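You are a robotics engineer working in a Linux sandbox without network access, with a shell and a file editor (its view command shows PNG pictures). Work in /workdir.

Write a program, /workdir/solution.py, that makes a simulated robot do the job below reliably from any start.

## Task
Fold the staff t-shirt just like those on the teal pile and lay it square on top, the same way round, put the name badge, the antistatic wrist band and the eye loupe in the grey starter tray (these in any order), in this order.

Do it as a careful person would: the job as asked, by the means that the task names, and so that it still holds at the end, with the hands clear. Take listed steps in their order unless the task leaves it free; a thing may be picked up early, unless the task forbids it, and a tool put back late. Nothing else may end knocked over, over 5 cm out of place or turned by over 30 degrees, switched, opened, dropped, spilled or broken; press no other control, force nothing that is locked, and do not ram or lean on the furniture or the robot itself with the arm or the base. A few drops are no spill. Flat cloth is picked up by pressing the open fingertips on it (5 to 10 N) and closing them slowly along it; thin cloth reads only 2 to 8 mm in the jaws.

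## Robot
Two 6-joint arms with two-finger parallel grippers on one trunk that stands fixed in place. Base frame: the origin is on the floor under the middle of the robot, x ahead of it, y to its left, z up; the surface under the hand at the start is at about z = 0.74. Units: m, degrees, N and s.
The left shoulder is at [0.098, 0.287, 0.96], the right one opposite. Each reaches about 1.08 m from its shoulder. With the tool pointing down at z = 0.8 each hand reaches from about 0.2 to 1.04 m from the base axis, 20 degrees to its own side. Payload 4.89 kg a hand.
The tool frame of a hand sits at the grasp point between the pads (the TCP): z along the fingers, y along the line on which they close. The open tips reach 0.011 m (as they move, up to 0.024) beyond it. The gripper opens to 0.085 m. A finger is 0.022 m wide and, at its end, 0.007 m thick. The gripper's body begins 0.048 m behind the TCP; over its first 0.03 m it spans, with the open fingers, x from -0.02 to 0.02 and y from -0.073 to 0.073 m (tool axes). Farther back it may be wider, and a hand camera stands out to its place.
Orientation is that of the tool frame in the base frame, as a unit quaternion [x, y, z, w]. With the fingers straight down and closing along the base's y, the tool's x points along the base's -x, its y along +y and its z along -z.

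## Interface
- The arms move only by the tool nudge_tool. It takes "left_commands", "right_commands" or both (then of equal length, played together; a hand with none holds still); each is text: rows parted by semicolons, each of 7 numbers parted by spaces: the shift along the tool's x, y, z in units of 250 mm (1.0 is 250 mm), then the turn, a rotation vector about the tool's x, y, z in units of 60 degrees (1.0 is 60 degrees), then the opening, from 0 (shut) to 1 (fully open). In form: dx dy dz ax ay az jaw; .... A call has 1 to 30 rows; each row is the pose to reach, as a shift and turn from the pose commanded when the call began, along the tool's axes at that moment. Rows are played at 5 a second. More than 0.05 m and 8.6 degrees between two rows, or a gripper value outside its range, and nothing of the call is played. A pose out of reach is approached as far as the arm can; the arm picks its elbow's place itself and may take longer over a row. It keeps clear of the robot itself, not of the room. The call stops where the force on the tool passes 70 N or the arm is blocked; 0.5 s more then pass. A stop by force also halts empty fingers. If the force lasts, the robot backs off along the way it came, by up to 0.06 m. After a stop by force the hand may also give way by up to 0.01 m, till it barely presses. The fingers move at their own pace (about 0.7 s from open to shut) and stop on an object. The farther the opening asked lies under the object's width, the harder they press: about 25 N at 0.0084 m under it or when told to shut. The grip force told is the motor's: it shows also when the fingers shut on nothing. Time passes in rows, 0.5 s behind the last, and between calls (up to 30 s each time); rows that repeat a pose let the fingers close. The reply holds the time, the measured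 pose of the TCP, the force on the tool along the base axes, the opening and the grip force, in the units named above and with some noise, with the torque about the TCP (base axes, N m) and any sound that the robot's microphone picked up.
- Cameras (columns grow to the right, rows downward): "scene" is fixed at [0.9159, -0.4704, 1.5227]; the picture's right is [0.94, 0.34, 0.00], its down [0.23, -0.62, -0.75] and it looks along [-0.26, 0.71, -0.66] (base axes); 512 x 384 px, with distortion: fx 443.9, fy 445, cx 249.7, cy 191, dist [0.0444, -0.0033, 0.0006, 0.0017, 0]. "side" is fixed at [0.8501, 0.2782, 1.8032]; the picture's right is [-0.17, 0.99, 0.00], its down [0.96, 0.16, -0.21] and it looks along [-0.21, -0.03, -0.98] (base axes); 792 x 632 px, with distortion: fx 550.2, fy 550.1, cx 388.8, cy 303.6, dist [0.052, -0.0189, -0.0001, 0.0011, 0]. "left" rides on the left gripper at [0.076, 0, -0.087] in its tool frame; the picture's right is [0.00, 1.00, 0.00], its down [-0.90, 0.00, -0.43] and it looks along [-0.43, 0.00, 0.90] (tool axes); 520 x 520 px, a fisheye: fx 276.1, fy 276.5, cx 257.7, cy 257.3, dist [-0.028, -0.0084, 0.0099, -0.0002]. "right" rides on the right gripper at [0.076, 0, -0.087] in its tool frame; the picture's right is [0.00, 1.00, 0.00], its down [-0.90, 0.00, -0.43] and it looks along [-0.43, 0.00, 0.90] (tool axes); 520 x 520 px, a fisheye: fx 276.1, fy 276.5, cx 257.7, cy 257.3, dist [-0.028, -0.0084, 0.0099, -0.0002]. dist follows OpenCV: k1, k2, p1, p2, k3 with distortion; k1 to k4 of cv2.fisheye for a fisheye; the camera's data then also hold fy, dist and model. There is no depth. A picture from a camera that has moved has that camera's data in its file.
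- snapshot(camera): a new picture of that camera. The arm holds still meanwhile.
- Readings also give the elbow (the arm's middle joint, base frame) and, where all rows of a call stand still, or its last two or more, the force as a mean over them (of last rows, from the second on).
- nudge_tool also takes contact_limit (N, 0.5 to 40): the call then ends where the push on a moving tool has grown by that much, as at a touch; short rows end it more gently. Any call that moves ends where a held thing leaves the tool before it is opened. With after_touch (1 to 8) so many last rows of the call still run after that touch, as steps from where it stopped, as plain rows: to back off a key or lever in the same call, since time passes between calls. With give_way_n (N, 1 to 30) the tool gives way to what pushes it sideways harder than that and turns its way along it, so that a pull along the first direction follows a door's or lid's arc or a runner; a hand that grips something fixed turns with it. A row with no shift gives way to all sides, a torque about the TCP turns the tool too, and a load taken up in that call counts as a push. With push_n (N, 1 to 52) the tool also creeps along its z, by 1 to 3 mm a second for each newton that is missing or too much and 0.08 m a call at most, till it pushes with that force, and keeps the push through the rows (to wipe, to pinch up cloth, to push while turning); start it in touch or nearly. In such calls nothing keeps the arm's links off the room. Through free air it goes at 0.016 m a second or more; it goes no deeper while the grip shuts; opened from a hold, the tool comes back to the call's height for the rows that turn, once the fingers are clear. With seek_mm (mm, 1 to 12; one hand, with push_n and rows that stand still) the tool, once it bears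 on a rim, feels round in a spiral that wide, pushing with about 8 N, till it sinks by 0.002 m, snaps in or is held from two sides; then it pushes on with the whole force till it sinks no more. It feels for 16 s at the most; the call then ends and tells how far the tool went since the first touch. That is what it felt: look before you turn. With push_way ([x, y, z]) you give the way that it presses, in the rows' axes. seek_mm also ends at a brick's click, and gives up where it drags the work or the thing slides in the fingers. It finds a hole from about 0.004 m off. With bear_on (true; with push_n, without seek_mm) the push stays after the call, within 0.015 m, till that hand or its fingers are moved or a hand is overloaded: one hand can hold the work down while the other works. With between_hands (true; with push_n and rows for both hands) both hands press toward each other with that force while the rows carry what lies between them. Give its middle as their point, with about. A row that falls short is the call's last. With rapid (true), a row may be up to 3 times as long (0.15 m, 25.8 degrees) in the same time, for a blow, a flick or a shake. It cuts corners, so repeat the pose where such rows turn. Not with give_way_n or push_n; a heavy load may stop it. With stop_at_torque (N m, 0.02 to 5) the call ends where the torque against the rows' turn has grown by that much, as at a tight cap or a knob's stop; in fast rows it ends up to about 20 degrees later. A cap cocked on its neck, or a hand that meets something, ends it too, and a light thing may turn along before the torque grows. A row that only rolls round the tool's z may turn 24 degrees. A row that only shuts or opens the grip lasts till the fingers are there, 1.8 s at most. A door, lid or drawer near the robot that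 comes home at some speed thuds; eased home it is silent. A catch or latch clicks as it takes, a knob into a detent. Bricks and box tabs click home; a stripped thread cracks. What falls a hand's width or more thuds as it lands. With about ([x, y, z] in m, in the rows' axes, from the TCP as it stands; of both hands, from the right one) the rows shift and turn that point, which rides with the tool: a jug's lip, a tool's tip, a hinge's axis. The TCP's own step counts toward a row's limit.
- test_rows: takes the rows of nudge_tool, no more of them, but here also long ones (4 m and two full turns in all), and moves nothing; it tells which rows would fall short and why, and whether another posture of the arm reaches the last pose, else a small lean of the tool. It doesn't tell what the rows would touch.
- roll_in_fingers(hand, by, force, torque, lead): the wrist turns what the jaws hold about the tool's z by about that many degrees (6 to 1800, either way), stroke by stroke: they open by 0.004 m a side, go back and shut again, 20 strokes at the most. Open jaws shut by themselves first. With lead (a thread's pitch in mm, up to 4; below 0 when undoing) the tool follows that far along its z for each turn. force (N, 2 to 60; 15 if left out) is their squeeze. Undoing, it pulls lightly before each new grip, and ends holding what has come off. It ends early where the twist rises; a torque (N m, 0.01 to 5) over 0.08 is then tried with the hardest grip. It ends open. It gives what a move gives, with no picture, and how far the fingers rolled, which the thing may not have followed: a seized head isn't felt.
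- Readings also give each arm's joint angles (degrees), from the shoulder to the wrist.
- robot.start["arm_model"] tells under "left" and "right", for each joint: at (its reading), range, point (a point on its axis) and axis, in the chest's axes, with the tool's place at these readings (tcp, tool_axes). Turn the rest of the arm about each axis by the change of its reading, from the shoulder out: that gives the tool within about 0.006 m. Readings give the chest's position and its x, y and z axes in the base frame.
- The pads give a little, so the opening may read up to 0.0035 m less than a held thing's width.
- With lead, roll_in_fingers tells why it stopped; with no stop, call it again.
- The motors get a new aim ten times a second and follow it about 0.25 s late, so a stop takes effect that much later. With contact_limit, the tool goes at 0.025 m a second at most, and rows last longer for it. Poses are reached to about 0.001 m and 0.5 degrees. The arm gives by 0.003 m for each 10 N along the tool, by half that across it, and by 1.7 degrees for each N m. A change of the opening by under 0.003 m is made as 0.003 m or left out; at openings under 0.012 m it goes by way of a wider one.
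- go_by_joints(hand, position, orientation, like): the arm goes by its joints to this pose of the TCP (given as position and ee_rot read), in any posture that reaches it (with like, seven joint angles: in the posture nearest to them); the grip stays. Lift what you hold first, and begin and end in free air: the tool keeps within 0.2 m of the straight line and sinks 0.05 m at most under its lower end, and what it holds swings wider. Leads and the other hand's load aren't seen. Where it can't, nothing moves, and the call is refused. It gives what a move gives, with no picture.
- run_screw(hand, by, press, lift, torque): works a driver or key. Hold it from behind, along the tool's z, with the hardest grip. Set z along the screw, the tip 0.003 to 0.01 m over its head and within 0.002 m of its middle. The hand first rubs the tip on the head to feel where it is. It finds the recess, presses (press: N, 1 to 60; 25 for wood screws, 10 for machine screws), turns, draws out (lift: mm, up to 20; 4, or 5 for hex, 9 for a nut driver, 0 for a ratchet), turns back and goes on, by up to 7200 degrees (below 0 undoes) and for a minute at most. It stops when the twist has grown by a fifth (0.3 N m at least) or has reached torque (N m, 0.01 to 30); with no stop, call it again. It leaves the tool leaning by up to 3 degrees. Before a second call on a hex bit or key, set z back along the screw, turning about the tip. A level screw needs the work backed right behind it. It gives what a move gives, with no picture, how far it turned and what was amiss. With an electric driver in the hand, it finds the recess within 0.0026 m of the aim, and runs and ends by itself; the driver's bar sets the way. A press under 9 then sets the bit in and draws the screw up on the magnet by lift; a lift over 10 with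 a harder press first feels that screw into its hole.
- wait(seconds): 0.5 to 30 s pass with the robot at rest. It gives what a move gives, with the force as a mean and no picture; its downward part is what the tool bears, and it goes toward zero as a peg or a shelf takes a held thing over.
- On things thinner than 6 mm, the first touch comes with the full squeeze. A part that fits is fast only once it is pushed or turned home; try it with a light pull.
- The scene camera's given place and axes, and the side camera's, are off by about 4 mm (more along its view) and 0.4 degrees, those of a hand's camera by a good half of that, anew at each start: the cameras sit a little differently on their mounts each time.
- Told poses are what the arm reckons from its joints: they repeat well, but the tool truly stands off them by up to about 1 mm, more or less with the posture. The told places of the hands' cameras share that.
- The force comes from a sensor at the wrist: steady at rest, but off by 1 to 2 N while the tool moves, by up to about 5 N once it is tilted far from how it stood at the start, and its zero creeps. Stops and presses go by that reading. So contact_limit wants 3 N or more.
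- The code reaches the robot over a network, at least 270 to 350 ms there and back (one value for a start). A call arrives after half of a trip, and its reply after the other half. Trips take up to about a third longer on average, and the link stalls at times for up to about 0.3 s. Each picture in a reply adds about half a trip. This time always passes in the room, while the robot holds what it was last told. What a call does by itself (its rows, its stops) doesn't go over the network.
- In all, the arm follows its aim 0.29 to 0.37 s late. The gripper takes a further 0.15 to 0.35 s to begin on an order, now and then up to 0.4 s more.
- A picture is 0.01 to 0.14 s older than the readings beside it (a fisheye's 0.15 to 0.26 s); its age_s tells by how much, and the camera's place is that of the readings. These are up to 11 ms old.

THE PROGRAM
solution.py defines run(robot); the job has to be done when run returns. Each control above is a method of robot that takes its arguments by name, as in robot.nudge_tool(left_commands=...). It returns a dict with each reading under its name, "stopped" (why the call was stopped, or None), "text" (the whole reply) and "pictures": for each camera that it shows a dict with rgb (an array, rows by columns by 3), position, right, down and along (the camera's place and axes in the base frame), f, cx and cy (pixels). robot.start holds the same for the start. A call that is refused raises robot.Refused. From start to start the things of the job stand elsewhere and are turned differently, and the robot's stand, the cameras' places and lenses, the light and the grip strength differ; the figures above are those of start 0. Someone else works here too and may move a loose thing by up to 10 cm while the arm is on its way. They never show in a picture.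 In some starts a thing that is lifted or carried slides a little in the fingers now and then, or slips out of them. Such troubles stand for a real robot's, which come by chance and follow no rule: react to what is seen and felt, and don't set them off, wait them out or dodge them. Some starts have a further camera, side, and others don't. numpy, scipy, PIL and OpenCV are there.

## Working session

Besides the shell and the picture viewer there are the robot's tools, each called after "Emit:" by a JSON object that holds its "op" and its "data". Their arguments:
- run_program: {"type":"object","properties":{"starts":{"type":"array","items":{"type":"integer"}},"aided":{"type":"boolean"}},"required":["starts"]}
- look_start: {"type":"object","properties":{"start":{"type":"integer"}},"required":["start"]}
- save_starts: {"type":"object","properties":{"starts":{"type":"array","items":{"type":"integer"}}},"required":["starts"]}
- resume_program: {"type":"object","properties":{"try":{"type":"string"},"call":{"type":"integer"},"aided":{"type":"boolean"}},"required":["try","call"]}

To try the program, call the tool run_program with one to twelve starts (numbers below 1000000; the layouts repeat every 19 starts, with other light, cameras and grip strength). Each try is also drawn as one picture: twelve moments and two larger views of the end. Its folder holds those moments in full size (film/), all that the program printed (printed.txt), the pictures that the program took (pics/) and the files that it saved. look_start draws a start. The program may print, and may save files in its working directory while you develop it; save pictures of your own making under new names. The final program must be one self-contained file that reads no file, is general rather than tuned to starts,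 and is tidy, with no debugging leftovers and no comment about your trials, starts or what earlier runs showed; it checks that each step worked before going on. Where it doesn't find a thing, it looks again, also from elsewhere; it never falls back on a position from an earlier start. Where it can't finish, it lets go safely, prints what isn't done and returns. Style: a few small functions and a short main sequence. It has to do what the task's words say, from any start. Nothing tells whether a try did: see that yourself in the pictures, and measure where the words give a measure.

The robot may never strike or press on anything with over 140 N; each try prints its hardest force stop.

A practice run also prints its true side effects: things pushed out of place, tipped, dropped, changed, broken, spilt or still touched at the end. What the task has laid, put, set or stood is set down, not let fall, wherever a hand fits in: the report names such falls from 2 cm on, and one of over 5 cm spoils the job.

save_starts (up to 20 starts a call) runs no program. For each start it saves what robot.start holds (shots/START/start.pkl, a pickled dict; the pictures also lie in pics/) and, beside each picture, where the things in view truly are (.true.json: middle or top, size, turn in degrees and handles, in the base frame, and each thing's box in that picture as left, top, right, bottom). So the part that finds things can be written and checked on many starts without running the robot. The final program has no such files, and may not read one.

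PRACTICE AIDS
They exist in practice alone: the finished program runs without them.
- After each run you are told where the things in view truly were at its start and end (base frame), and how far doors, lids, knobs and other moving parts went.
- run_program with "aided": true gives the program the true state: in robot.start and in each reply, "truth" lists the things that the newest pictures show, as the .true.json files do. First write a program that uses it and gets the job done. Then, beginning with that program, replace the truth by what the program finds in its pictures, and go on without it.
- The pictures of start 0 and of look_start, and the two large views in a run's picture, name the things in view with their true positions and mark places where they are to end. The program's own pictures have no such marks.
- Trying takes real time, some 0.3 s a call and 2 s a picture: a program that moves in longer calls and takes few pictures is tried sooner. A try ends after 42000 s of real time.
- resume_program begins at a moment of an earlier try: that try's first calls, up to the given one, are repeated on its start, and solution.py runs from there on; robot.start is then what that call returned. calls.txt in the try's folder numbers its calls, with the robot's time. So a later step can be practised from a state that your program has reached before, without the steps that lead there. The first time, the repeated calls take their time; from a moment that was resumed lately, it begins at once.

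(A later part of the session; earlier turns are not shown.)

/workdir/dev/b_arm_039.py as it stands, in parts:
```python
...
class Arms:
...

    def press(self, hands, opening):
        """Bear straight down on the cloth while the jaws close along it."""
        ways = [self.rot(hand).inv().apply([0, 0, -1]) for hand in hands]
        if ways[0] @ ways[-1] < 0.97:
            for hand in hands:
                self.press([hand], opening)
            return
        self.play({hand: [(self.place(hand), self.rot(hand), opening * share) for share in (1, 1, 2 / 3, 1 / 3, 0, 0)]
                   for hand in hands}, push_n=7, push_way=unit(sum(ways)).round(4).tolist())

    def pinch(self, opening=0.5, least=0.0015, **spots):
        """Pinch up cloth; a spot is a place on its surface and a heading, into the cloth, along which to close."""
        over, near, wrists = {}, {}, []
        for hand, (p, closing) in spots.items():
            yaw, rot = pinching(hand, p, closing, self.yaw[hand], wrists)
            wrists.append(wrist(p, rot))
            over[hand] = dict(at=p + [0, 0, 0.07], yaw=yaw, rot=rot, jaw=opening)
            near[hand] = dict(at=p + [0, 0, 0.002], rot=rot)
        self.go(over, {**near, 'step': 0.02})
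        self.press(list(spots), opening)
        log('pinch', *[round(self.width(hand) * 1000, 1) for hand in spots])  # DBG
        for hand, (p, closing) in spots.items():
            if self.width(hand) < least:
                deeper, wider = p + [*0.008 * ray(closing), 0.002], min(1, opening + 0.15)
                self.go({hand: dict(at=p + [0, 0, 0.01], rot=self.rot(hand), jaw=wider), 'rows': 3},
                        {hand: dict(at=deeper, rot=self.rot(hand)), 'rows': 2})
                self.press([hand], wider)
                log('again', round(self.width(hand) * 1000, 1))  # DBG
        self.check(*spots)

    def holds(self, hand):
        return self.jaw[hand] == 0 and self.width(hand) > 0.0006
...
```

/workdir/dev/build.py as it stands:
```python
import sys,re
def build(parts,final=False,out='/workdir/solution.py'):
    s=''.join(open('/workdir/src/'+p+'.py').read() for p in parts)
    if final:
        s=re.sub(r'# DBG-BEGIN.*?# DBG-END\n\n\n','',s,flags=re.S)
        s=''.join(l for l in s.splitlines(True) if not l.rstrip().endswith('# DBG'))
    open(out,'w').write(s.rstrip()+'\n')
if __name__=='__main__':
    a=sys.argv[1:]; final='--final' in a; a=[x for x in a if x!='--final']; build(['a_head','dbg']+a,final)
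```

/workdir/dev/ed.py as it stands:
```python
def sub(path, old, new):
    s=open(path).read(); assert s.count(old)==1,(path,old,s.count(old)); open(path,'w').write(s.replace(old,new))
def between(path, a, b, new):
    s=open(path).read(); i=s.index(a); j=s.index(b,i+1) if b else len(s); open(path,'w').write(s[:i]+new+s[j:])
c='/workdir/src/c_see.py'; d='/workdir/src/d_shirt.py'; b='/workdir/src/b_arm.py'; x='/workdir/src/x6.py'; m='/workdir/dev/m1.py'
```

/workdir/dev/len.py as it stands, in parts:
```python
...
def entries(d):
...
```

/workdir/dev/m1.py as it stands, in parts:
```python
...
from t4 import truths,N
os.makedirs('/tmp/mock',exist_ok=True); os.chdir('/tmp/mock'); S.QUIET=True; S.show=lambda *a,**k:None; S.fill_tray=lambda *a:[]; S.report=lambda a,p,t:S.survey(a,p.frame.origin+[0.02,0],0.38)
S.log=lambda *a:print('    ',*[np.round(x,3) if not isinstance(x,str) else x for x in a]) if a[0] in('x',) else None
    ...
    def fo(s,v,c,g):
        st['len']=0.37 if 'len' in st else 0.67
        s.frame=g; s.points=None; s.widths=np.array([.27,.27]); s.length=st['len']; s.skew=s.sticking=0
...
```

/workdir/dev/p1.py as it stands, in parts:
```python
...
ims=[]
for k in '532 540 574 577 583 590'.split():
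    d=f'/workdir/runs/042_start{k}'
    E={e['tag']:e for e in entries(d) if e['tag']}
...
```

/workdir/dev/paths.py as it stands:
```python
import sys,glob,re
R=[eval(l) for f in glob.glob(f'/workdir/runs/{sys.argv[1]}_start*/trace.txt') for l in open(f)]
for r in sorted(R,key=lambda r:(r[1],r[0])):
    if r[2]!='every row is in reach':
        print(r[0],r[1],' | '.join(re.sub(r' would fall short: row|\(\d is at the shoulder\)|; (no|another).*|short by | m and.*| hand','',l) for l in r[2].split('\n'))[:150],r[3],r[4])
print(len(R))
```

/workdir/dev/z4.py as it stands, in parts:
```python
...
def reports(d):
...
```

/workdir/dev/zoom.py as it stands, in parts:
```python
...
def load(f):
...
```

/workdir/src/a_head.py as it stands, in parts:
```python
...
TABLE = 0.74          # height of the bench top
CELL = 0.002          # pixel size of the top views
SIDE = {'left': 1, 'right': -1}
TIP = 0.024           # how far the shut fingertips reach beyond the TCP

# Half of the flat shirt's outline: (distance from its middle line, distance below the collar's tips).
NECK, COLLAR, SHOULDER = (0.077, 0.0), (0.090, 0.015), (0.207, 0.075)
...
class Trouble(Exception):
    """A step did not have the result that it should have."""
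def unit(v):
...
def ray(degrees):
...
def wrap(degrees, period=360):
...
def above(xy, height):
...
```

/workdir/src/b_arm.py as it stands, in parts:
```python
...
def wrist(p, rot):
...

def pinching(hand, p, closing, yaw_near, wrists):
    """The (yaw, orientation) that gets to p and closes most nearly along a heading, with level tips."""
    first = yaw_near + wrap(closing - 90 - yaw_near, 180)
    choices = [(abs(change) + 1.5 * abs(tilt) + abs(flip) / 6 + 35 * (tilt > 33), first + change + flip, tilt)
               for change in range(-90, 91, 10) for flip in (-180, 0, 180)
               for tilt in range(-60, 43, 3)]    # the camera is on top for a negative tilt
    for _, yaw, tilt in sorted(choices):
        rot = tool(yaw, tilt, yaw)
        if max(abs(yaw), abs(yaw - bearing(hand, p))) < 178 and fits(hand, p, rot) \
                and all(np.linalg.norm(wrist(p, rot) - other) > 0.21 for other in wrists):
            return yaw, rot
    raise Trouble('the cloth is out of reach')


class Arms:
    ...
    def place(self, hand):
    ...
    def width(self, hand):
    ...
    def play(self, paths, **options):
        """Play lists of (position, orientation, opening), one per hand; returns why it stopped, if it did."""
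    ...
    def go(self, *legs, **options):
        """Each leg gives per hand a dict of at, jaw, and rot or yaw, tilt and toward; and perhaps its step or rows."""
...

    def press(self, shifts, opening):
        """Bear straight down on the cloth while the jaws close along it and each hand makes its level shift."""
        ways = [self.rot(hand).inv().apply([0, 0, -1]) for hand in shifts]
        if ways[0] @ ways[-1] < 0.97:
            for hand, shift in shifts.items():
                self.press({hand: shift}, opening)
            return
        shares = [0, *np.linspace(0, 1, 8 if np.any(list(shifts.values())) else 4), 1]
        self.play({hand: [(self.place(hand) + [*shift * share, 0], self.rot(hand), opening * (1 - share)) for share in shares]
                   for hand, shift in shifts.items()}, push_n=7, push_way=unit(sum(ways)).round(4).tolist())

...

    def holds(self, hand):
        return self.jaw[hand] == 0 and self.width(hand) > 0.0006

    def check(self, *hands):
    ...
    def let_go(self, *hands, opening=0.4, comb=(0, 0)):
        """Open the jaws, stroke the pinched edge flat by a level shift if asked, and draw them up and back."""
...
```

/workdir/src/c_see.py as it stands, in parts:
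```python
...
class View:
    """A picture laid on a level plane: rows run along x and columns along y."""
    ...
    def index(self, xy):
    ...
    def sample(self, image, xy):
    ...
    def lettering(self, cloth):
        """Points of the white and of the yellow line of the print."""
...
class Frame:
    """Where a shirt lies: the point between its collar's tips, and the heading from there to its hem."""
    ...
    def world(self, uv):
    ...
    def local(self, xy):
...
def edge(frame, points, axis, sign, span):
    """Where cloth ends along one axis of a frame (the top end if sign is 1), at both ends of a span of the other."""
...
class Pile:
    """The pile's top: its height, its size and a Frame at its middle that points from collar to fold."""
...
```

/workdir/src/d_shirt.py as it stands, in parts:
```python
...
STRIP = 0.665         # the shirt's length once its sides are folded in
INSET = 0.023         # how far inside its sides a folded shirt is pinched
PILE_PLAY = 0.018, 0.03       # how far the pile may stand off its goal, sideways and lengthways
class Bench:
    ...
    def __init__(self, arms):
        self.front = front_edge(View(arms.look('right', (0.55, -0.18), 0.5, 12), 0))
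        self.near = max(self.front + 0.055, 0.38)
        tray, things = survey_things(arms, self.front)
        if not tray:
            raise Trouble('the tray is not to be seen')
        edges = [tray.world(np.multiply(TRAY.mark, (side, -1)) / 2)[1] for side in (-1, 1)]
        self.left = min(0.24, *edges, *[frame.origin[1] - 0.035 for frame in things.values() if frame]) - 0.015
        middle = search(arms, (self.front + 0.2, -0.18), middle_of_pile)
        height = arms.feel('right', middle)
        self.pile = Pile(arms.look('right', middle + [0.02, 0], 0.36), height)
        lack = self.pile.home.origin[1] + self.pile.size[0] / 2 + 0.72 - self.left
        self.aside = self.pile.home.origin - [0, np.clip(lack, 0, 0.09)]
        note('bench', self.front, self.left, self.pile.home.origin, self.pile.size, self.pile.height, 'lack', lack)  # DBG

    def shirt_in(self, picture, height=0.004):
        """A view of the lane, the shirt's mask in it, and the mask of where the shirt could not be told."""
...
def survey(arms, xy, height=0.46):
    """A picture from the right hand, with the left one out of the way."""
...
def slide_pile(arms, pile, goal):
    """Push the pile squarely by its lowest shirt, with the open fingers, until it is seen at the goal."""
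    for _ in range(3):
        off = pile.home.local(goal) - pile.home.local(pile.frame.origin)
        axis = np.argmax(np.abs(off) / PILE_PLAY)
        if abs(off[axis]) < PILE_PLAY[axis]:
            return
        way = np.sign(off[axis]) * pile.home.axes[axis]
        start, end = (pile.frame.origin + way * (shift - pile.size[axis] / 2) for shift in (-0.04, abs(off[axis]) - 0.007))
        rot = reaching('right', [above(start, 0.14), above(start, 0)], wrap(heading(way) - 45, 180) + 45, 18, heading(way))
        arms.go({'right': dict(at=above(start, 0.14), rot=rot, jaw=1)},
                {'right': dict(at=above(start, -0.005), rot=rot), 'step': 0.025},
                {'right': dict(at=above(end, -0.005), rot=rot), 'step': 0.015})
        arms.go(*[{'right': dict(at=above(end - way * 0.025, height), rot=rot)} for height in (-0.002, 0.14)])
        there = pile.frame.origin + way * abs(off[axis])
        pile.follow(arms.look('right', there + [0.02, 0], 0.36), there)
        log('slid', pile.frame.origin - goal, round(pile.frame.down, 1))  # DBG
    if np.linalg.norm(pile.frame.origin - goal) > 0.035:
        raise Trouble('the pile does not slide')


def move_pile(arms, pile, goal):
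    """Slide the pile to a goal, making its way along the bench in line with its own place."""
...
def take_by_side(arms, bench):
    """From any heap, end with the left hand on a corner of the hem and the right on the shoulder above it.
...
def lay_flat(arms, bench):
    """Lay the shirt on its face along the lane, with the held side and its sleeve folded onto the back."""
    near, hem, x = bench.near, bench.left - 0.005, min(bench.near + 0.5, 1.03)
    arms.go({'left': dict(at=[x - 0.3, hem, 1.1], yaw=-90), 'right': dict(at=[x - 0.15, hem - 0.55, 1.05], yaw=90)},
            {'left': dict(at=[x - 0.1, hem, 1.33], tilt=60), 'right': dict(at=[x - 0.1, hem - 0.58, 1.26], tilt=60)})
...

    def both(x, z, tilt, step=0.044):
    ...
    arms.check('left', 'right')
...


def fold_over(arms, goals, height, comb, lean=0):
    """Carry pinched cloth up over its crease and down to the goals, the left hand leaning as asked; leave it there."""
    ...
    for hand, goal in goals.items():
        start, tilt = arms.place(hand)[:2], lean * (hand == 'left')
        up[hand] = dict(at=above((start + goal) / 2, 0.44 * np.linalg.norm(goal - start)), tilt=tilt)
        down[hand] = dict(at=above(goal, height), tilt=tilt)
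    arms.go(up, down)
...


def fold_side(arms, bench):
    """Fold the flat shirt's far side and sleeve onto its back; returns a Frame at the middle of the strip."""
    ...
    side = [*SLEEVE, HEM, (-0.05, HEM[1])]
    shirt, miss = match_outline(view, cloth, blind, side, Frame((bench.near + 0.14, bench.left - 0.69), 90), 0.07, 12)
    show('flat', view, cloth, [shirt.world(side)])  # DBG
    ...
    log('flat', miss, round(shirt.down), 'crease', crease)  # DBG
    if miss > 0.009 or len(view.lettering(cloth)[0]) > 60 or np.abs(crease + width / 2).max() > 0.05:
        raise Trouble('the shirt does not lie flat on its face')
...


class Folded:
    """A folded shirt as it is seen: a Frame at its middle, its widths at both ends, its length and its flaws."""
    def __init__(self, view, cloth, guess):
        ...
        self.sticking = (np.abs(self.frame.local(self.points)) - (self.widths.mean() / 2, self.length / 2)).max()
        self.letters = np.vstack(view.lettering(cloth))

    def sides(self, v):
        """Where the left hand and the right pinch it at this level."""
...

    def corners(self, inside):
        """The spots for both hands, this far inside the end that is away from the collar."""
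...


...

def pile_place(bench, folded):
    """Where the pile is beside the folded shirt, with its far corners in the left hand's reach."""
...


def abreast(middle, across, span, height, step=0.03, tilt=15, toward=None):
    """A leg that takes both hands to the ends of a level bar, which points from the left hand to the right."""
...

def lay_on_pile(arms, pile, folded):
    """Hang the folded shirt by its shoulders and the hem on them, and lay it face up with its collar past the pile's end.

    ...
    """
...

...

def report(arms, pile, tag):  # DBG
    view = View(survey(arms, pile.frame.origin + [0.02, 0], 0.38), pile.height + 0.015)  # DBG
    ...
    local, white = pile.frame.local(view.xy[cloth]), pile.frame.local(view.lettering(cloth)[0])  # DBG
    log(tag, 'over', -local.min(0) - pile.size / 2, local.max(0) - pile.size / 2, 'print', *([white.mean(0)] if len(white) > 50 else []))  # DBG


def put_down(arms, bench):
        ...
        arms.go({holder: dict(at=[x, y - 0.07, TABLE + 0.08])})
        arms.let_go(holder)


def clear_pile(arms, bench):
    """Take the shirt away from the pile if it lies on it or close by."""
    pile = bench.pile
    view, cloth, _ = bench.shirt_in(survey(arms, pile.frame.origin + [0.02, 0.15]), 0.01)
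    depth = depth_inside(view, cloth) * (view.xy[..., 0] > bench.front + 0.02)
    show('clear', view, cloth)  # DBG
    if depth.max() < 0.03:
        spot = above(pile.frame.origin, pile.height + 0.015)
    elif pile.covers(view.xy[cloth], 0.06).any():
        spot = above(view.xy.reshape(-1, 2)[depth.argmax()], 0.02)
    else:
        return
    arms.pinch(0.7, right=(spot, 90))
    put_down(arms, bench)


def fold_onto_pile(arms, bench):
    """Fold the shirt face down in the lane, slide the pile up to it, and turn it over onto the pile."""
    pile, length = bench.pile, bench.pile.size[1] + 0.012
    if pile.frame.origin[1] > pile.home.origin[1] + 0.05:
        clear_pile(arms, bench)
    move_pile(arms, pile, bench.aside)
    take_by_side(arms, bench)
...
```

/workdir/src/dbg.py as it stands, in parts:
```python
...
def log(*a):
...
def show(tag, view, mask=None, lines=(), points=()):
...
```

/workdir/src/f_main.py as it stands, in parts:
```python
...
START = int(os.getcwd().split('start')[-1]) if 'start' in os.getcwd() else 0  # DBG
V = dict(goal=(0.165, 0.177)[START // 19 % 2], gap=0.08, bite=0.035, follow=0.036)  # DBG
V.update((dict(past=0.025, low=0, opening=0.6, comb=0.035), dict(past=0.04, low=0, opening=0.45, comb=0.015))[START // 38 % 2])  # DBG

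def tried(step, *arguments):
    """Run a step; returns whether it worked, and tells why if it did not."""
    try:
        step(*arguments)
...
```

```bash
cd /workdir; cat dev/len.py | head -40; python3 dev/len.py 042 532 574 577 | cut -c1-220; grep -h "double\|strip\|aside" runs/042_start*/printed.txt | cut -c1-120
```

```text
import sys,glob,re,numpy as np
def entries(d):
    E=[]
    for l in open(d+'/trace.txt'):
        if l.startswith('   t='):
            m=re.search(r't=([\d.]+).* l\[(.*?)\] f.*? w([\d.]+) r\[(.*?)\] f.*? w([\d.]+)',l)
            E.append(dict(t=float(m[1]),l=np.array(eval(m[2])),r=np.array(eval(m[4])),w=(float(m[3]),float(m[5])),push='push_n' in l,tag=''))
        elif l.startswith('        own'):
            m=re.search(r'own (.*) neck (.*) open (.*) top (.*) corners (.*)',l); E[-1].update(own=np.array(eval(m[1])),neck=np.array(eval(m[2])),top=float(m[4]),c=np.array(eval(m[5])))
        elif l.startswith('# PILE'): E[-1]['tag']=l.split()[2]
    return E
if __name__=='__main__':
  for k in sys.argv[2:]:
    E=entries(glob.glob(f'/workdir/runs/{sys.argv[1]}_start{k}')[0]); tags=[i for i,e in enumerate(E) if e['tag']=='past']
    i=tags[-1] if tags else 7; print('==',k)
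    for e in E[i-6:i+6]:
        if 'c' not in e: continue
        c=e['c'][np.argsort(np.linalg.norm(e['c']-e['neck'],axis=1))]; f=c[2:].mean(0); s=c[:2].mean(0); tip=(e['l']+e['r'])/2-[0,0,0.024]; d=lambda a,b:round(float(np.linalg.norm(a-b)),3)
        print(e['t'],e['tag'] or ('push' if e['push'] else ''),e['w'],'neck-fold',d(e['neck'],f),'hem-fold',[d(h,f) for h in e['own'][:2]],'tip-fold',d(tip,f),'tip-neck',d(tip,e['neck']),'cuff-fold',d(e['own'][2:].mean(0),f),'fold z',f[2].round(3),'top',e['top'])
== 532
271.6  (79.9, 79.9) neck-fold 0.342 hem-fold [0.298, 0.285] tip-fold 0.296 tip-neck 0.049 cuff-fold 0.207 fold z 0.751 top 0.779
274.7 push (7.8, 4.1) neck-fold 0.331 hem-fold [0.296, 0.281] tip-fold 0.261 tip-neck 0.07 cuff-fold 0.205 fold z 0.751 top 0.782
279.1  (5.9, 3.7) neck-fold 0.24 hem-fold [0.262, 0.233] tip-fold 0.236 tip-neck 0.067 cuff-fold 0.147 fold z 0.879 top 1.135
285.4  (5.9, 3.3) neck-fold 0.252 hem-fold [0.283, 0.249] tip-fold 0.258 tip-neck 0.072 cuff-fold 0.161 fold z 0.862 top 1.137
291.0  (6.3, 3.3) neck-fold 0.237 hem-fold [0.282, 0.26] tip-fold 0.254 tip-neck 0.052 cuff-fold 0.154 fold z 0.799 top 0.848
294.5  (51.4, 51.1) neck-fold 0.278 hem-fold [0.288, 0.266] tip-fold 0.308 tip-neck 0.117 cuff-fold 0.157 fold z 0.797 top 0.829
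299.9 past (51.4, 85.1) neck-fold 0.278 hem-fold [0.288, 0.266] tip-fold 0.487 tip-neck 0.554 cuff-fold 0.157 fold z 0.797 top 0.829
305.3  (51.4, 51.1) neck-fold 0.279 hem-fold [0.289, 0.267] tip-fold 0.028 tip-neck 0.254 cuff-fold 0.157 fold z 0.795 top 0.828
312.4 push (4.8, 8.1) neck-fold 0.266 hem-fold [0.275, 0.254] tip-fold 0.016 tip-neck 0.254 cuff-fold 0.141 fold z 0.798 top 0.821
315.6  (4.4, 6.7) neck-fold 0.277 hem-fold [0.313, 0.298] tip-fold 0.022 tip-neck 0.261 cuff-fold 0.164 fold z 0.798 top 0.83
318.8  (42.5, 42.9) neck-fold 0.285 hem-fold [0.32, 0.305] tip-fold 0.086 tip-neck 0.279 cuff-fold 0.172 fold z 0.798 top 0.829
324.1 laid (42.5, 85.1) neck-fold 0.285 hem-fold [0.32, 0.305] tip-fold 0.506 tip-neck 0.502 cuff-fold 0.172 fold z 0.798 top 0.829
== 574
238.4  (80.0, 80.0) neck-fold 0.34 hem-fold [0.282, 0.28] tip-fold 0.284 tip-neck 0.057 cuff-fold 0.205 fold z 0.75 top 0.791
242.0 push (6.0, 4.4) neck-fold 0.329 hem-fold [0.284, 0.272] tip-fold 0.247 tip-neck 0.083 cuff-fold 0.205 fold z 0.752 top 0.788
246.3  (5.5, 4.4) neck-fold 0.256 hem-fold [0.257, 0.264] tip-fold 0.254 tip-neck 0.089 cuff-fold 0.169 fold z 0.857 top 1.136
252.6  (5.5, 3.9) neck-fold 0.246 hem-fold [0.25, 0.262] tip-fold 0.259 tip-neck 0.085 cuff-fold 0.163 fold z 0.857 top 1.136
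258.1  (5.5, 3.9) neck-fold 0.195 hem-fold [0.235, 0.25] tip-fold 0.239 tip-neck 0.066 cuff-fold 0.156 fold z 0.79 top 0.852
261.3  (38.4, 38.0) neck-fold 0.282 hem-fold [0.279, 0.249] tip-fold 0.26 tip-neck 0.121 cuff-fold 0.156 fold z 0.79 top 0.826
266.6 past (38.4, 84.9) neck-fold 0.282 hem-fold [0.279, 0.249] tip-fold 0.45 tip-neck 0.557 cuff-fold 0.156 fold z 0.79 top 0.826
271.8  (51.5, 50.8) neck-fold 0.283 hem-fold [0.28, 0.25] tip-fold 0.01 tip-neck 0.285 cuff-fold 0.157 fold z 0.788 top 0.825
281.6 push (0.0, 6.4) neck-fold 0.288 hem-fold [0.281, 0.253] tip-fold 0.006 tip-neck 0.285 cuff-fold 0.159 fold z 0.784 top 0.817
283.6  (63.9, 6.4) neck-fold 0.282 hem-fold [0.276, 0.248] tip-fold 0.005 tip-neck 0.282 cuff-fold 0.153 fold z 0.789 top 0.824
292.2 push (2.3, 6.4) neck-fold 0.286 hem-fold [0.281, 0.253] tip-fold 0.007 tip-neck 0.281 cuff-fold 0.157 fold z 0.784 top 0.817
295.6  (2.1, 2.1) neck-fold 0.307 hem-fold [0.316, 0.287] tip-fold 0.011 tip-neck 0.298 cuff-fold 0.18 fold z 0.79 top 0.828
== 577
318.9  (80.1, 80.5) neck-fold 0.348 hem-fold [0.302, 0.308] tip-fold 0.304 tip-neck 0.046 cuff-fold 0.206 fold z 0.754 top 0.785
323.9 push (5.9, 7.3) neck-fold 0.331 hem-fold [0.278, 0.294] tip-fold 0.268 tip-neck 0.064 cuff-fold 0.206 fold z 0.754 top 0.787
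329.1  (4.9, 5.9) neck-fold 0.261 hem-fold [0.293, 0.292] tip-fold 0.258 tip-neck 0.054 cuff-fold 0.169 fold z 0.861 top 1.145
335.5  (4.9, 5.3) neck-fold 0.171 hem-fold [0.2, 0.213] tip-fold 0.169 tip-neck 0.053 cuff-fold 0.069 fold z 0.956 top 1.145
341.2  (4.9, 5.3) neck-fold 0.256 hem-fold [0.286, 0.274] tip-fold 0.249 tip-neck 0.042 cuff-fold 0.165 fold z 0.8 top 0.832
343.9  (38.8, 38.5) neck-fold 0.278 hem-fold [0.298, 0.298] tip-fold 0.266 tip-neck 0.123 cuff-fold 0.166 fold z 0.798 top 0.826
349.3 past (38.8, 84.7) neck-fold 0.278 hem-fold [0.298, 0.298] tip-fold 0.466 tip-neck 0.587 cuff-fold 0.166 fold z 0.798 top 0.826
354.6  (50.8, 50.8) neck-fold 0.278 hem-fold [0.297, 0.298] tip-fold 0.013 tip-neck 0.271 cuff-fold 0.166 fold z 0.794 top 0.826
360.1 push (8.0, 3.5) neck-fold 0.269 hem-fold [0.288, 0.29] tip-fold 0.008 tip-neck 0.268 cuff-fold 0.158 fold z 0.782 top 0.822
363.3  (6.6, 3.2) neck-fold 0.29 hem-fold [0.313, 0.329] tip-fold 0.014 tip-neck 0.282 cuff-fold 0.17 fold z 0.791 top 0.829
366.5  (43.0, 42.3) neck-fold 0.297 hem-fold [0.319, 0.336] tip-fold 0.089 tip-neck 0.299 cuff-fold 0.177 fold z 0.791 top 0.825
371.6 laid (42.7, 85.1) neck-fold 0.297 hem-fold [0.319, 0.336] tip-fold 0.476 tip-neck 0.508 cuff-fold 0.177 fold z 0.791 top 0.825
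strip 90 w [0.269, 0.264] l 0.671 skew -0.003 out 0.008
double 92 w [0.267, 0.281] l 0.36 skew -0.001 out 0.008
aside 90 w [0.274, 0.274] l 0.364 skew 0.0 out 0.006
strip 89 w [0.243, 0.267] l 0.653 skew 0.03 out 0.021
double 92 w [0.255, 0.276] l 0.365 skew 0.017 out 0.008
aside 92 w [0.278, 0.275] l 0.379 skew 0.013 out 0.008
strip 88 w [0.262, 0.259] l 0.668 skew -0.005 out 0.018
double 89 w [0.277, 0.274] l 0.357 skew -0.011 out 0.008
aside 89 w [0.284, 0.272] l 0.365 skew -0.011 out 0.008
strip 91 w [0.269, 0.267] l 0.663 skew -0.001 out 0.02
double 83 w [0.267, 0.288] l 0.351 skew -0.005 out 0.008
aside 94 w [0.274, 0.277] l 0.361 skew -0.004 out 0.011
strip 90 w [0.272, 0.267] l 0.68 skew 0.001 out 0.008
double 92 w [0.269, 0.282] l 0.374 skew 0.012 out 0.01
aside 91 w [0.272, 0.278] l 0.386 skew 0.003 out 0.006
strip 91 w [0.283, 0.265] l 0.681 skew -0.003 out 0.014
double 92 w [0.277, 0.289] l 0.365 skew 0.008 out 0.008
aside 92 w [0.282, 0.288] l 0.372 skew 0.003 out 0.008
strip 89 w [0.256, 0.276] l 0.662 skew 0.004 out 0.013
double 87 w [0.256, 0.285] l 0.354 skew 0.02 out 0.008
aside 90 w [0.267, 0.28] l 0.361 skew 0.017 out 0.007
strip 88 w [0.271, 0.259] l 0.673 skew -0.013 out 0.016
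double 84 w [0.268, 0.275] l 0.362 skew 0.001 out 0.007
aside 91 w [0.271, 0.277] l 0.371 skew 0.001 out 0.008
strip 89 w [0.265, 0.254] l 0.666 skew -0.001 out 0.01
double 86 w [0.258, 0.282] l 0.352 skew 0.012 out 0.008
aside 93 w [0.271, 0.282] l 0.36 skew 0.007 out 0.008
strip 89 w [0.265, 0.256] l 0.675 skew 0.003 out 0.008
double 95 w [0.266, 0.267] l 0.421 skew -0.017 out 0.007
strip 90 w [0.262, 0.26] l 0.658 skew -0.0 out 0.007
```

```bash
cd /workdir; python3 - <<'E'
import json,glob
f=glob.glob('shots/*/pics/*side.true.json')[0] if glob.glob('shots/*/pics/*side.true.json') else glob.glob('shots/**/*.true.json',recursive=True)[0]
d=json.load(open(f))
for t in (d if isinstance(d,list) else d.get('things',d)):
    if 'shirt' in str(t)[:200] or 'pile' in str(t)[:200]: print(str(t)[:900])
E
```

```text
{'name': 'teal staff t-shirt', 'centre': [0.625, -0.138, 0.784], 'corners': [[0.704, -0.079, 0.801], [0.553, -0.048, 0.743], [0.529, -0.267, 0.747], [0.715, -0.234, 0.75]], 'top_z': 0.884, 'own_corners': [[0.531, -0.125, 0.744], [0.64, -0.122, 0.742], [0.518, -0.245, 0.752], [0.572, -0.064, 0.741]], 'lies_open': 0.12, 'neck': [0.726, -0.195, 0.744], 'box': [171, 480, 319, 635]}
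```

```bash
cd /workdir; cp src/d_shirt.py dev/d_shirt_042.py; cp src/b_arm.py dev/b_arm_042.py; cat > /tmp/e1.py <<'E'
from ed import *
f='/workdir/src/f_main.py'
# arms: no follow; a thick reading is no cloth
between(b,"    def press(self, shifts, opening):","    def holds(self, hand):",'''    def press(self, hands, opening):
        """Bear straight down on the cloth while the jaws close along it."""
        ways = [self.rot(hand).inv().apply([0, 0, -1]) for hand in hands]
        if ways[0] @ ways[-1] < 0.97:
            for hand in hands:
                self.press([hand], opening)
            return
        self.play({hand: [(self.place(hand), self.rot(hand), opening * share) for share in (1, 1, 0.67, 0.33, 0, 0)]
                   for hand in hands}, push_n=7, push_way=unit(sum(ways)).round(4).tolist())

    def pinch(self, opening=0.5, least=0.0015, **spots):
        """Pinch up cloth; a spot is a place on its surface and a heading, into the cloth, along which to close."""
        over, near, wrists = {}, {}, []
        for hand, (p, closing, *lean) in spots.items():
            yaw, rot = pinching(hand, p, closing, self.yaw[hand], wrists, *lean)
            wrists.append(wrist(p, rot))
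            over[hand] = dict(at=p + [0, 0, 0.07], yaw=yaw, rot=rot, jaw=opening)
            near[hand] = dict(at=p + [0, 0, 0.002], rot=rot)
        self.go(over, {**near, 'step': 0.02})
        self.press(spots, opening)
        log('pinch', *[round(self.width(hand) * 1000, 1) for hand in spots])  # DBG
        for hand, (p, closing, *_) in spots.items():
            if not least < self.width(hand) < THICKEST:
                deeper, wider = p + [*0.008 * ray(closing), 0.002], min(1, opening + 0.15)
                self.go({hand: dict(at=p + [0, 0, 0.01], rot=self.rot(hand), jaw=wider), 'rows': 3},
                        {hand: dict(at=deeper, rot=self.rot(hand)), 'rows': 2})
                self.press([hand], wider)
                log('again', round(self.width(hand) * 1000, 1))  # DBG
        self.check(*spots)

''')
sub(b,"return self.jaw[hand] == 0 and self.width(hand) > 0.0006","return self.jaw[hand] == 0 and 0.0006 < self.width(hand) < THICKEST")
sub(b,"def pinching(hand, p, closing, yaw_near, wrists):","def pinching(hand, p, closing, yaw_near, wrists, lean=0):")
sub(b,"abs(change) + 1.5 * abs(tilt) +","abs(change) + 1.5 * abs(tilt - lean) +")
sub('/workdir/src/a_head.py',"beyond the TCP\n","beyond the TCP\nTHICKEST = 0.02       # the most that pinched cloth reads in the jaws\n")
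# bench
sub(d,"self.pile.size[0] / 2 + 0.72 - self.left","self.pile.size[0] / 2 + 0.735 - self.left")
sub(d,"np.clip(lack, 0, 0.09)","np.clip(lack, 0, 0.115)")
sub(d,"above(start, -0.005)","above(start, -0.001)"); sub(d,"above(end, -0.005)","above(end, -0.001)"); sub(d,"for height in (-0.002, 0.14)","for height in (0.002, 0.14)")
sub(d,"bench.near, bench.left - 0.005,","bench.near, bench.left - 0.017,")
sub(d,"bench.left - 0.69), 90)","bench.left - 0.7), 90)")
sub(d,"np.abs(crease + width / 2).max() > 0.05","np.abs(crease + width / 2).max() > 0.06")
sub(d,"""        start, tilt = arms.place(hand)[:2], lean * (hand == 'left')
        up[hand] = dict(at=above((start + goal) / 2, 0.44 * np.linalg.norm(goal - start)), tilt=tilt)
""","""        (*start, z), tilt = arms.place(hand), lean * (hand == 'left')
        apex = max(0.44 * np.linalg.norm(goal - start), 0.72 * (z - TABLE))
        up[hand] = dict(at=above((start + goal) / 2, apex), tilt=tilt)
""")
sub(d,"        self.letters = np.vstack(view.lettering(cloth))\n","")
between(d,"    def corners(self, inside):","def pile_place(",'''    def corners(self, end, inside):
        """The spots for both hands, this far inside its end on the collar's side (-1) or its other end (1)."""
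        us = self.sides(end * (self.length / 2 - 0.04))
        return dict(zip(SIDE, np.transpose([us, edge(self.frame, self.points, 1, end, us) - end * inside])))

    def shoulders(self, inside):
        """The spots for both hands, this far inside its sloping shoulders."""
        return {hand: (u, edge(self.frame, self.points, 1, -1, (u - 0.012, u + 0.012)).mean() + inside)
                for hand, u in zip(SIDE, self.sides(0.1 - self.length / 2))}


def measure(arms, bench, guess, length):
    """Look at the folded shirt, and make sure that it is square, about as wide as the pile and about this long."""
    view, cloth, _ = bench.shirt_in(survey(arms, guess.origin + [0.03, 0], 0.42), 0.01)
    tag = 'strip' if length > 0.5 else 'double' if length > 0.33 else 'parcel'; show(tag, view, cloth)  # DBG
    if cloth.sum() * view.cell ** 2 < 0.045:
        raise Trouble('the folded shirt is not to be seen')
    folded = Folded(view, cloth, guess)
    log(tag, round(folded.frame.down), 'w', folded.widths, 'l', folded.length, 'skew', folded.skew, 'out', folded.sticking, 'at', folded.frame.origin - guess.origin)  # DBG
    flaws = [*(folded.widths + 0.008 - bench.pile.size[0]), folded.length - length, folded.skew, folded.sticking]
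    if np.abs(flaws).max() > 0.04:
        raise Trouble('the shirt is not folded square')
    return folded


def take_across(arms, frame, spots, height):
    """Pinch a folded shirt at two spots at one of its ends, closing along its length."""
    arms.pinch(0.5, 0.003, **{hand: (above(frame.world(spot), height), frame.down + 180 * (spot[1] > 0))
                              for hand, spot in spots.items()})


def fold_hem(arms, bench, strip):
    """Fold the strip's hem up to its shoulder blades, and measure the result.

    Lifting the hem first draws the shoulders nearer, into the left hand's reach.
    """
    frame, top = strip.frame, -strip.length / 2
    spots = strip.corners(1, max(0.014, frame.world((0, -top))[1] - bench.left + 0.022))
    take_across(arms, frame, spots, 0.007)
    arms.go({hand: dict(at=arms.place(hand) + [0, 0, 0.31], tilt=21 * (hand == 'left')) for hand in SIDE} | {'step': 0.03})
    shift = strip.sides(top + 0.2).mean() - np.mean([u for u, _ in spots.values()])
    goals = {hand: frame.world((u + shift + 0.004 * SIDE[hand], top + V['goal'])) for hand, (u, _) in spots.items()}
    fold_over(arms, goals, 0.025, -0.06 * frame.axes[1], 21)
    return measure(arms, bench, Frame(frame.world((0, top + 0.36)), frame.down), DOUBLED)


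def fold_shoulders(arms, bench, doubled):
    """Turn the shoulders back over the hem's end, so that one pinch will hold both, and measure the result."""
    frame, spots = doubled.frame, doubled.shoulders(0.022)
    flap = max(2 * doubled.length - STRIP + V['wrap'], 0.11)
    log('shoulders', np.array(list(spots.values())) + (0, doubled.length / 2), 'flap', flap)  # DBG
    arms.pinch(0.5, 0.003, left=(above(frame.world(spots['left']), 0.007), frame.down - V['turn'], V['lean']),
               right=(above(frame.world(spots['right']), 0.007), frame.down))
    goals = {hand: frame.world((u, 2 * flap - doubled.length - v - 0.02)) for hand, (u, v) in spots.items()}
    arms.yaw['left'] = 0
    fold_over(arms, goals, 0.028, 0.03 * frame.axes[1], 21)
    return measure(arms, bench, Frame(frame.world((0, flap / 2)), frame.down), doubled.length - flap)


''')
between(d,"def lay_on_pile(","def report(",'''def lay_on_pile(arms, pile, parcel):
    """Hang the parcel by its shoulder end and lay it face up on the pile, its shoulders hanging over the far end."""
    spots = parcel.corners(-1, 0.018)
    take_across(arms, parcel.frame, spots, 0.016)
    middle, span = np.mean(list(spots.values()), axis=0), spots['right'][0] - spots['left'][0]
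    drop, end = parcel.length - 0.02, -pile.size[1] / 2
    first, last, high = parcel.frame.down - 90, wrap(pile.frame.down + 90), pile.height + drop + 0.06
    lifted, start = parcel.frame.world(middle + (0, 0.15)), pile.frame.world((0, end + drop - 0.02))
    arms.go(abreast(parcel.frame.world(middle + (0, 0.07)), first, span, 0.15), abreast(lifted, first, span, high), {'rows': 3})
    arms.check('left', 'right')
    arms.picture('scene')  # DBG
    arms.go(*[abreast(lifted + (start - lifted) * t, first + (last - first) * t, span, high) for t in np.linspace(0, 1, 4)], {'rows': 5})
    arms.check('left', 'right')
    arms.picture('scene')  # DBG
    arms.go(*[abreast(pile.frame.world((0, end + short)), last, span, pile.height + height, 0.022)
              for short, height in ((drop - 0.02, drop + 0.01), (drop - 0.1, drop - 0.05), (-0.01, 0.125), (-0.04, 0.085), (0, 0.02))])
    arms.check('left', 'right')
    arms.let_go('left', 'right', opening=0.5)
    return end + drop - 0.05


def fold_on_pile(picture, pile, level):
    """How far along the pile the fold of the shirt on it lies, near a level: on the left and on the right."""
    view, vs, found = View(picture, pile.height + 0.015), np.arange(level - 0.06, level + 0.06, CELL), {}
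    for hand, side in SIDE.items():
        band = pile.frame.world(np.stack(np.meshgrid(side * np.arange(0.07, 0.12, CELL), vs), -1))
        shade = np.median(view.sample(np.log(view.rgb[..., 2]), band), axis=1)
        step = np.convolve(shade, [-1, -1, -1, 0, 1, 1, 1], 'valid') / 3
        log('fold', hand, vs[3 + step.argmax()], step.max(), 'expected', level)  # DBG
        found[hand] = vs[3 + step.argmax()] if step.max() > 0.1 else level
    return found


def draw_back(arms, pile, parcel, levels):
    """Draw the shirt on the pile back by its fold, which pulls its shoulders out flat, until it lies square."""
    span, across = parcel.widths[1] - 2 * INSET, wrap(pile.frame.down + 90)
    arms.yaw.update(left=across, right=across)
    arms.pinch(0.5, 0.003, **{hand: (above(pile.frame.world((SIDE[hand] * span / 2, level - 0.02)), pile.height + 0.018),
                                     pile.frame.down - 180) for hand, level in levels.items()})
    goal = pile.size[1] / 2 - 0.02
    arms.go(*[abreast(pile.frame.world((0, v)), across, span, pile.height + height, 0.02, 36, across - 55)
              for v, height in ((max(levels.values()), 0.035), (goal - 0.02, 0.032), (goal, 0.02))])
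    arms.check('left', 'right')
    arms.let_go('left', 'right', opening=0.5, comb=0.02 * pile.frame.axes[1])


''')
sub(d,"""        arms.let_go(holder)
""","""        arms.let_go(holder)
    survey(arms, (bench.near + 0.15, -0.2))
""")
between(d,"    pile, length = bench.pile, bench.pile.size[1] + 0.012",None,'''    pile = bench.pile
    if pile.frame.origin[1] > pile.home.origin[1] + 0.05:
        clear_pile(arms, bench)
    move_pile(arms, pile, bench.aside)
    take_by_side(arms, bench)
    lay_flat(arms, bench)
    strip = measure(arms, bench, fold_side(arms, bench), STRIP)
    turn_onto_pile(arms, bench, fold_shoulders(arms, bench, fold_hem(arms, bench, strip)))


def turn_onto_pile(arms, bench, parcel):
    pile = bench.pile
    move_pile(arms, pile, pile_place(bench, parcel))
    level = lay_on_pile(arms, pile, parcel)
    picture = report(arms, pile, 'past')  # DBG
    draw_back(arms, pile, parcel, fold_on_pile(picture, pile, level))
    report(arms, pile, 'laid')  # DBG


''')
sub(d,"""*([white.mean(0)] if len(white) > 50 else []))  # DBG
""","""*([white.mean(0)] if len(white) > 50 else []))  # DBG
    return view.picture  # DBG
""")
sub(d,"INSET = 0.023 ","DOUBLED = 0.382       # and once its hem is folded up\nINSET = 0.023 ")
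between(f,"V = dict(goal","\n\ndef tried","V = dict(goal=0.305, wrap=0.035, turn=45, lean=21)  # DBG\n")
E
PYTHONPATH=dev python3 /tmp/e1.py && python3 dev/build.py b_arm c_see d_shirt e_things f_main && python3 - <<'E'
import sys; sys.path.insert(0,'/workdir/dev')
from ed import *
sub(m,"S.report=lambda a,p,t:S.survey(a,p.frame.origin+[0.02,0],0.38)","S.report=lambda a,p,t:S.survey(a,p.frame.origin+[0.02,0],0.38); S.fold_on_pile=lambda p,q,l:dict(left=l,right=l)")
sub(m,"st['len']=0.37 if 'len' in st else 0.67","st['len']={0:0.67,0.67:0.382,0.382:0.248}[st.get('len',0)]")
E
cd dev; python3 m1.py 0 15 12 6 18 2>&1 | cut -c1-200 | tail -30
```

```text
== start 0 0.425
The job is done.
time 280 calls 99
== start 15 0.225
The job is done.
time 257 calls 91
== start 12 0.525
The job is done.
time 272 calls 97
== start 6 0.475
The job is done.
time 280 calls 99
== start 18 0.375
The job is done.
time 256 calls 91
```

```bash
cd /workdir; grep -c "def fold_shoulders" src/d_shirt.py; cd dev; ONLY=fold_hem,fold_shoulders,turn_onto_pile python3 m1.py 0 15 12 6 18 13 17 --rec 2>&1 | cut -c1-160 | tail -4; python3 pair.py 14 | cut -c1-200; cd ..; python3 dev/build.py x8
```

```text
1
== start 17 0.425
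The job is done.
time 277 calls 99
166
0.056 (6, 7) 13 pinch/take_across [0.414, -0.102, 0.871] [0.605, -0.155, 0.873]
0.058 (6, 7) 15 pinch/take_across [0.413, -0.203, 0.868] [0.607, -0.255, 0.87]
0.06 (6, 7) 12 lay_on_pile/turn_onto_pile [0.606, 0.015, 1.09] [0.813, 0.009, 1.091]
0.061 (6, 7) 0 pinch/take_across [0.511, -0.237, 0.782] [0.718, -0.237, 0.782]
0.061 (6, 7) 0 pinch/take_across [0.511, 0.098, 0.773] [0.718, 0.098, 0.773]
0.061 (6, 7) 6 fold_hem/fold_onto_pile [0.56, 0.132, 0.801] [0.767, 0.131, 0.801]
0.061 (6, 7) 6 pinch/take_across [0.561, -0.203, 0.782] [0.768, -0.203, 0.782]
0.061 (6, 7) 6 pinch/take_across [0.561, 0.132, 0.841] [0.768, 0.132, 0.841]
0.061 (6, 7) 12 lay_on_pile/turn_onto_pile [0.606, 0.015, 1.09] [0.813, 0.009, 1.091]
0.061 (6, 7) 12 pinch/take_across [0.611, -0.139, 0.782] [0.818, -0.139, 0.782]
0.061 (6, 7) 13 pinch/take_across [0.411, 0.196, 0.773] [0.618, 0.196, 0.773]
0.061 (6, 7) 15 pinch/take_across [0.411, 0.094, 0.841] [0.618, 0.094, 0.841]
0.061 (6, 7) 17 pinch/take_across [0.511, -0.192, 0.782] [0.718, -0.192, 0.782]
0.061 (6, 7) 17 pinch/take_across [0.511, 0.143, 0.773] [0.718, 0.143, 0.773]
```

Emit:
{"op": "run_program", "data": {"starts": [0], "aided": true}}

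```text
start 0: the program ran to its end; ended at 61 s after 166 calls; force stops 0; side effects: none; picture: runs/046_start0/film.png
truly, at the start (base frame, m): teal staff t-shirt middle [0.64, -0.113, 0.784], its own corners (two of the hem, then the upper outer ends) [[0.545, -0.114, 0.744], [0.652, -0.095, 0.742], [0.55, -0.235, 0.752], [0.575, -0.048, 0.741]], the middle of its top edge [0.748, -0.153, 0.744], 12% lying open; name badge middle [0.488, 0.315, 0.748], turned 110.0 degrees; grey starter tray inside top [0.738, 0.256, 0.744], turned -106.0 degrees; antistatic wrist band middle [0.578, 0.315, 0.749], turned -102.0 degrees; eye loupe middle [0.587, 0.391, 0.757], turned -166.0 degrees
truly, at the end (base frame, m): teal staff t-shirt middle [0.64, -0.113, 0.784], its own corners (two of the hem, then the upper outer ends) [[0.545, -0.114, 0.744], [0.652, -0.095, 0.742], [0.55, -0.235, 0.752], [0.575, -0.048, 0.741]], the middle of its top edge [0.748, -0.153, 0.744], 12% lying open; name badge middle [0.488, 0.315, 0.748], turned 110.0 degrees; grey starter tray inside top [0.738, 0.256, 0.744], turned -106.0 degrees; antistatic wrist band middle [0.578, 0.315, 0.749], turned -102.0 degrees; eye loupe middle [0.587, 0.391, 0.757], turned -166.0 degrees
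```

```bash
cd /workdir; python3 dev/paths.py $(ls runs | tail -1 | cut -c1-3) | cut -c1-260 | head -50
```

```text
166
```

```bash
cd /workdir; cat > /tmp/e2.py <<'E'
from ed import *
sub(d,"def fold_shoulders(arms, bench, doubled):","def fold_shoulders(arms, bench, doubled, bare):")
sub(d,'''    """Turn the shoulders back over the hem's end, so that one pinch will hold both, and measure the result."""''','''    """Turn the shoulders, which lie bare for this far, back over the hem, so that one pinch will hold both."""''')
sub(d,"flap = max(2 * doubled.length - STRIP + V['wrap'], 0.11)","flap = max(bare + V['wrap'], 0.11)")
sub(d,"""    turn_onto_pile(arms, bench, fold_shoulders(arms, bench, fold_hem(arms, bench, strip)))
""","""    doubled = fold_hem(arms, bench, strip)
    turn_onto_pile(arms, bench, fold_shoulders(arms, bench, doubled, 2 * doubled.length - strip.length))
""")
E
PYTHONPATH=dev python3 /tmp/e2.py && python3 dev/build.py b_arm c_see d_shirt e_things f_main; cat dev/z4.py | head -20; cat dev/zoom.py | head -20; grep -n "snapshot\|right" runs/042_start532/calls.txt | cut -c1-90 | tail -22; ls runs/042_start532/pics | tail -30 | tr '\n' ' '
```

```text
"""z4.py run tag k... : high-res top views of the pile at a report"""
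import sys,glob,cv2,numpy as np; sys.path.insert(0,'/workdir'); sys.path.insert(0,'/workdir/dev'); import solution as S
from zoom import load
from z3 import top
def reports(d):
    out=[]; last=None
    P=[(f,load(f)) for f in sorted(glob.glob(d+'/pics/*_right.png'))]
    for l in open(d+'/trace.txt'):
        if l.startswith('   t='): last=np.array(eval(l.split(' r')[1].split(' f')[0])); 
        if l.startswith('# PILE'):
            w=l.replace('[','').replace(']','').replace(',','').split(); out.append((w[2],np.array(w[3:5],float),float(w[5]),np.array(w[6:8],float),float(w[8]),last))
    res=[]; i=0
    for tag,o,dn,sz,h,last in out:
        while abs(np.linalg.norm(P[i][1]['position']-last)-0.1155)>0.0015 or abs(P[i][1]['position'][1]-last[1])>0.03: i+=1
        res.append((tag,P[i][0],S.Frame(o,dn),sz,h)); i+=1
    return res
if __name__=='__main__':
    ims=[]
    for k in sys.argv[3:]:
        for tag,f,fr,sz,h in reports(glob.glob(f'/workdir/runs/{sys.argv[1]}_start{k}')[0]):
"""zoom.py run starts which(-1..) : high-res top view of the pile from the raw picture nearest after the lay"""
import sys,glob,json,cv2,numpy as np; sys.path.insert(0,'/workdir'); import solution as S
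def load(f):
    j=json.load(open(f[:-4]+'.json')); j={k:(np.array(v) if isinstance(v,list) else v) for k,v in j.items()}; j['rgb']=cv2.imread(f)[...,::-1].copy(); j.setdefault('f',j.get('fx')); return j
if __name__=='__main__':
    ims=[]
    for k in sys.argv[2].split(','):
        d=glob.glob(f'/workdir/runs/{sys.argv[1]}_start{k}')[0]
        fs=sorted(glob.glob(d+'/pics/*.png')); i=max(n for n,f in enumerate(fs) if 'left' in f)
        p=load(fs[i+int(sys.argv[3])]); v=S.View(p,0.05); m=S.printed_patch(v); c=v.xy[m].mean(0)
        v=S.View(p,0.05,c-0.21,c+0.21,0.001); im=np.clip(v.tone*230*np.array([1.6,1.4,1.3]),0,255).astype(np.uint8)[::-1,::-1,::-1].copy(); im=im[:420,:420]
        cv2.putText(im,k,(3,14),0,0.5,(0,0,255),1); ims.append(im)
    cols=int(sys.argv[4])
    while len(ims)%cols: ims.append(ims[0]*0)
    cv2.imwrite('/tmp/m.jpg',np.vstack([np.hstack(ims[i:i+cols]) for i in range(0,len(ims),cols)]),[1,90])
16:16 42.6 s snapshot
21:21 65.8 s snapshot
29:29 100.2 s snapshot
37:37 134.4 s snapshot
43:43 157.7 s snapshot
49:49 182.8 s snapshot
56:56 212.9 s snapshot
62:62 237.1 s snapshot
67:67 256.0 s snapshot
71:71 267.0 s snapshot
79:79 300.2 s snapshot
85:85 324.5 s snapshot
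90:90 341.0 s snapshot
95:95 356.2 s snapshot
97:97 358.8 s snapshot
99:99 362.0 s snapshot
101:101 368.0 s snapshot
109:109 390.4 s snapshot
111:111 397.6 s snapshot
119:119 418.8 s snapshot
121:121 426.2 s snapshot
129:129 446.9 s snapshot
086_right.json 086_right.png 092_right.json 092_right.png 097_right.json 097_right.png 107_right.json 107_right.png 114_right.json 114_right.png 120_right.json 120_right.png 126_right.json 126_right.png 128_right.json 128_right.png 130_left.json 130_left.png 133_left.json 133_left.png 142_left.json 142_left.png 144_left.json 144_left.png 153_left.json 153_left.png 155_left.json 155_left.png 164_left.json 164_left.png 
```

```bash
cd /workdir; grep -c "bare" src/d_shirt.py; cat > dev/p2.py <<'E'
import sys,glob,cv2,numpy as np; sys.path.insert(0,'/workdir'); sys.path.insert(0,'/workdir/dev'); import solution as S
from zoom import load
from z4 import reports
from len import entries
S.note=lambda *a:None
for k in '532 540 574 577 583 590'.split():
    d=f'/workdir/runs/042_start{k}'
    E={e['tag']:e for e in entries(d) if e['tag']}
    R=[r for r in reports(d) if r[0]=='past']; tag,f,fr,sz,h=R[-1]
    pile=S.Pile.__new__(S.Pile); pile.frame,pile.size,pile.height=fr,sz,h
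    S.log=lambda *a:None
    c=E[tag]['c']; l=fr.local(c[:,:2]); l=l[np.argsort(l[:,1])[2:]]
    print(k,{a:round(float(b),3) for a,b in S.fold_on_pile(load(f),pile,0.07).items()},'true',l.round(3).tolist())
    # the doubled shirt: the picture two before
    fs=sorted(glob.glob(d+'/pics/*_right.png'))
    for g in fs[max(0,fs.index(f)-6):fs.index(f)]:
        p=load(g)
        if abs(p['position'][2]-1.27)>0.03 or p['position'][1]<-0.25: continue
        v=S.View(p,0.01); cloth=v.cloth(v.xy[...,1]<-0.44)
        try:
            F=S.Folded(v,cloth,S.Frame(v.xy[cloth].mean(0),90))
            if F.length<0.45: print('   ',round(F.length,3),(np.array(list(F.shoulders(0.022).values()))+(0,F.length/2)).round(3).tolist(),np.array(list(F.corners(-1,0.018).values())).round(3).tolist())
        except S.Trouble as t: print('   ',t)
E
python3 dev/p2.py
```

```text
3
532 {'left': 0.082, 'right': 0.078} true [[-0.149, 0.066], [0.128, 0.083]]
    0.364 [[-0.114, 0.039], [0.114, 0.035]] [[-0.114, -0.152], [0.109, -0.159]]
540 {'left': 0.056, 'right': 0.072} true [[0.139, 0.041], [-0.122, 0.066]]
    0.379 [[-0.107, 0.033], [0.112, 0.036]] [[-0.102, -0.165], [0.107, -0.163]]
574 {'left': 0.024, 'right': 0.032} true [[0.14, 0.019], [-0.137, 0.027]]
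    0.365 [[-0.118, 0.044], [0.117, 0.033]] [[-0.112, -0.146], [0.113, -0.159]]
    0.372 [[-0.12, 0.045], [0.117, 0.034]] [[-0.115, -0.15], [0.113, -0.163]]
577 {'left': 0.054, 'right': 0.04} true [[-0.137, 0.032], [0.119, 0.057]]
    0.354 [[-0.108, 0.027], [0.113, 0.038]] [[-0.099, -0.158], [0.111, -0.147]]
    0.361 [[-0.112, 0.027], [0.112, 0.034]] [[-0.103, -0.16], [0.111, -0.155]]
583 {'left': 0.03, 'right': 0.042} true [[0.119, 0.027], [-0.151, 0.041]]
    0.362 [[-0.111, 0.04], [0.112, 0.034]] [[-0.104, -0.151], [0.111, -0.158]]
    0.371 [[-0.114, 0.044], [0.116, 0.036]] [[-0.106, -0.149], [0.108, -0.161]]
590 {'left': 0.068, 'right': 0.066} true [[-0.154, 0.051], [0.126, 0.059]]
    0.352 [[-0.108, 0.036], [0.107, 0.035]] [[-0.106, -0.146], [0.106, -0.149]]
    0.36 [[-0.114, 0.037], [0.114, 0.038]] [[-0.112, -0.148], [0.1, -0.155]]
```

```bash
cd /workdir; python3 dev/build.py b_arm c_see d_shirt e_things f_main; cp solution.py dev/solution_047.py; cd dev; python3 m1.py 0 | tail -2
```

```text
The job is done.
time 280 calls 99
```

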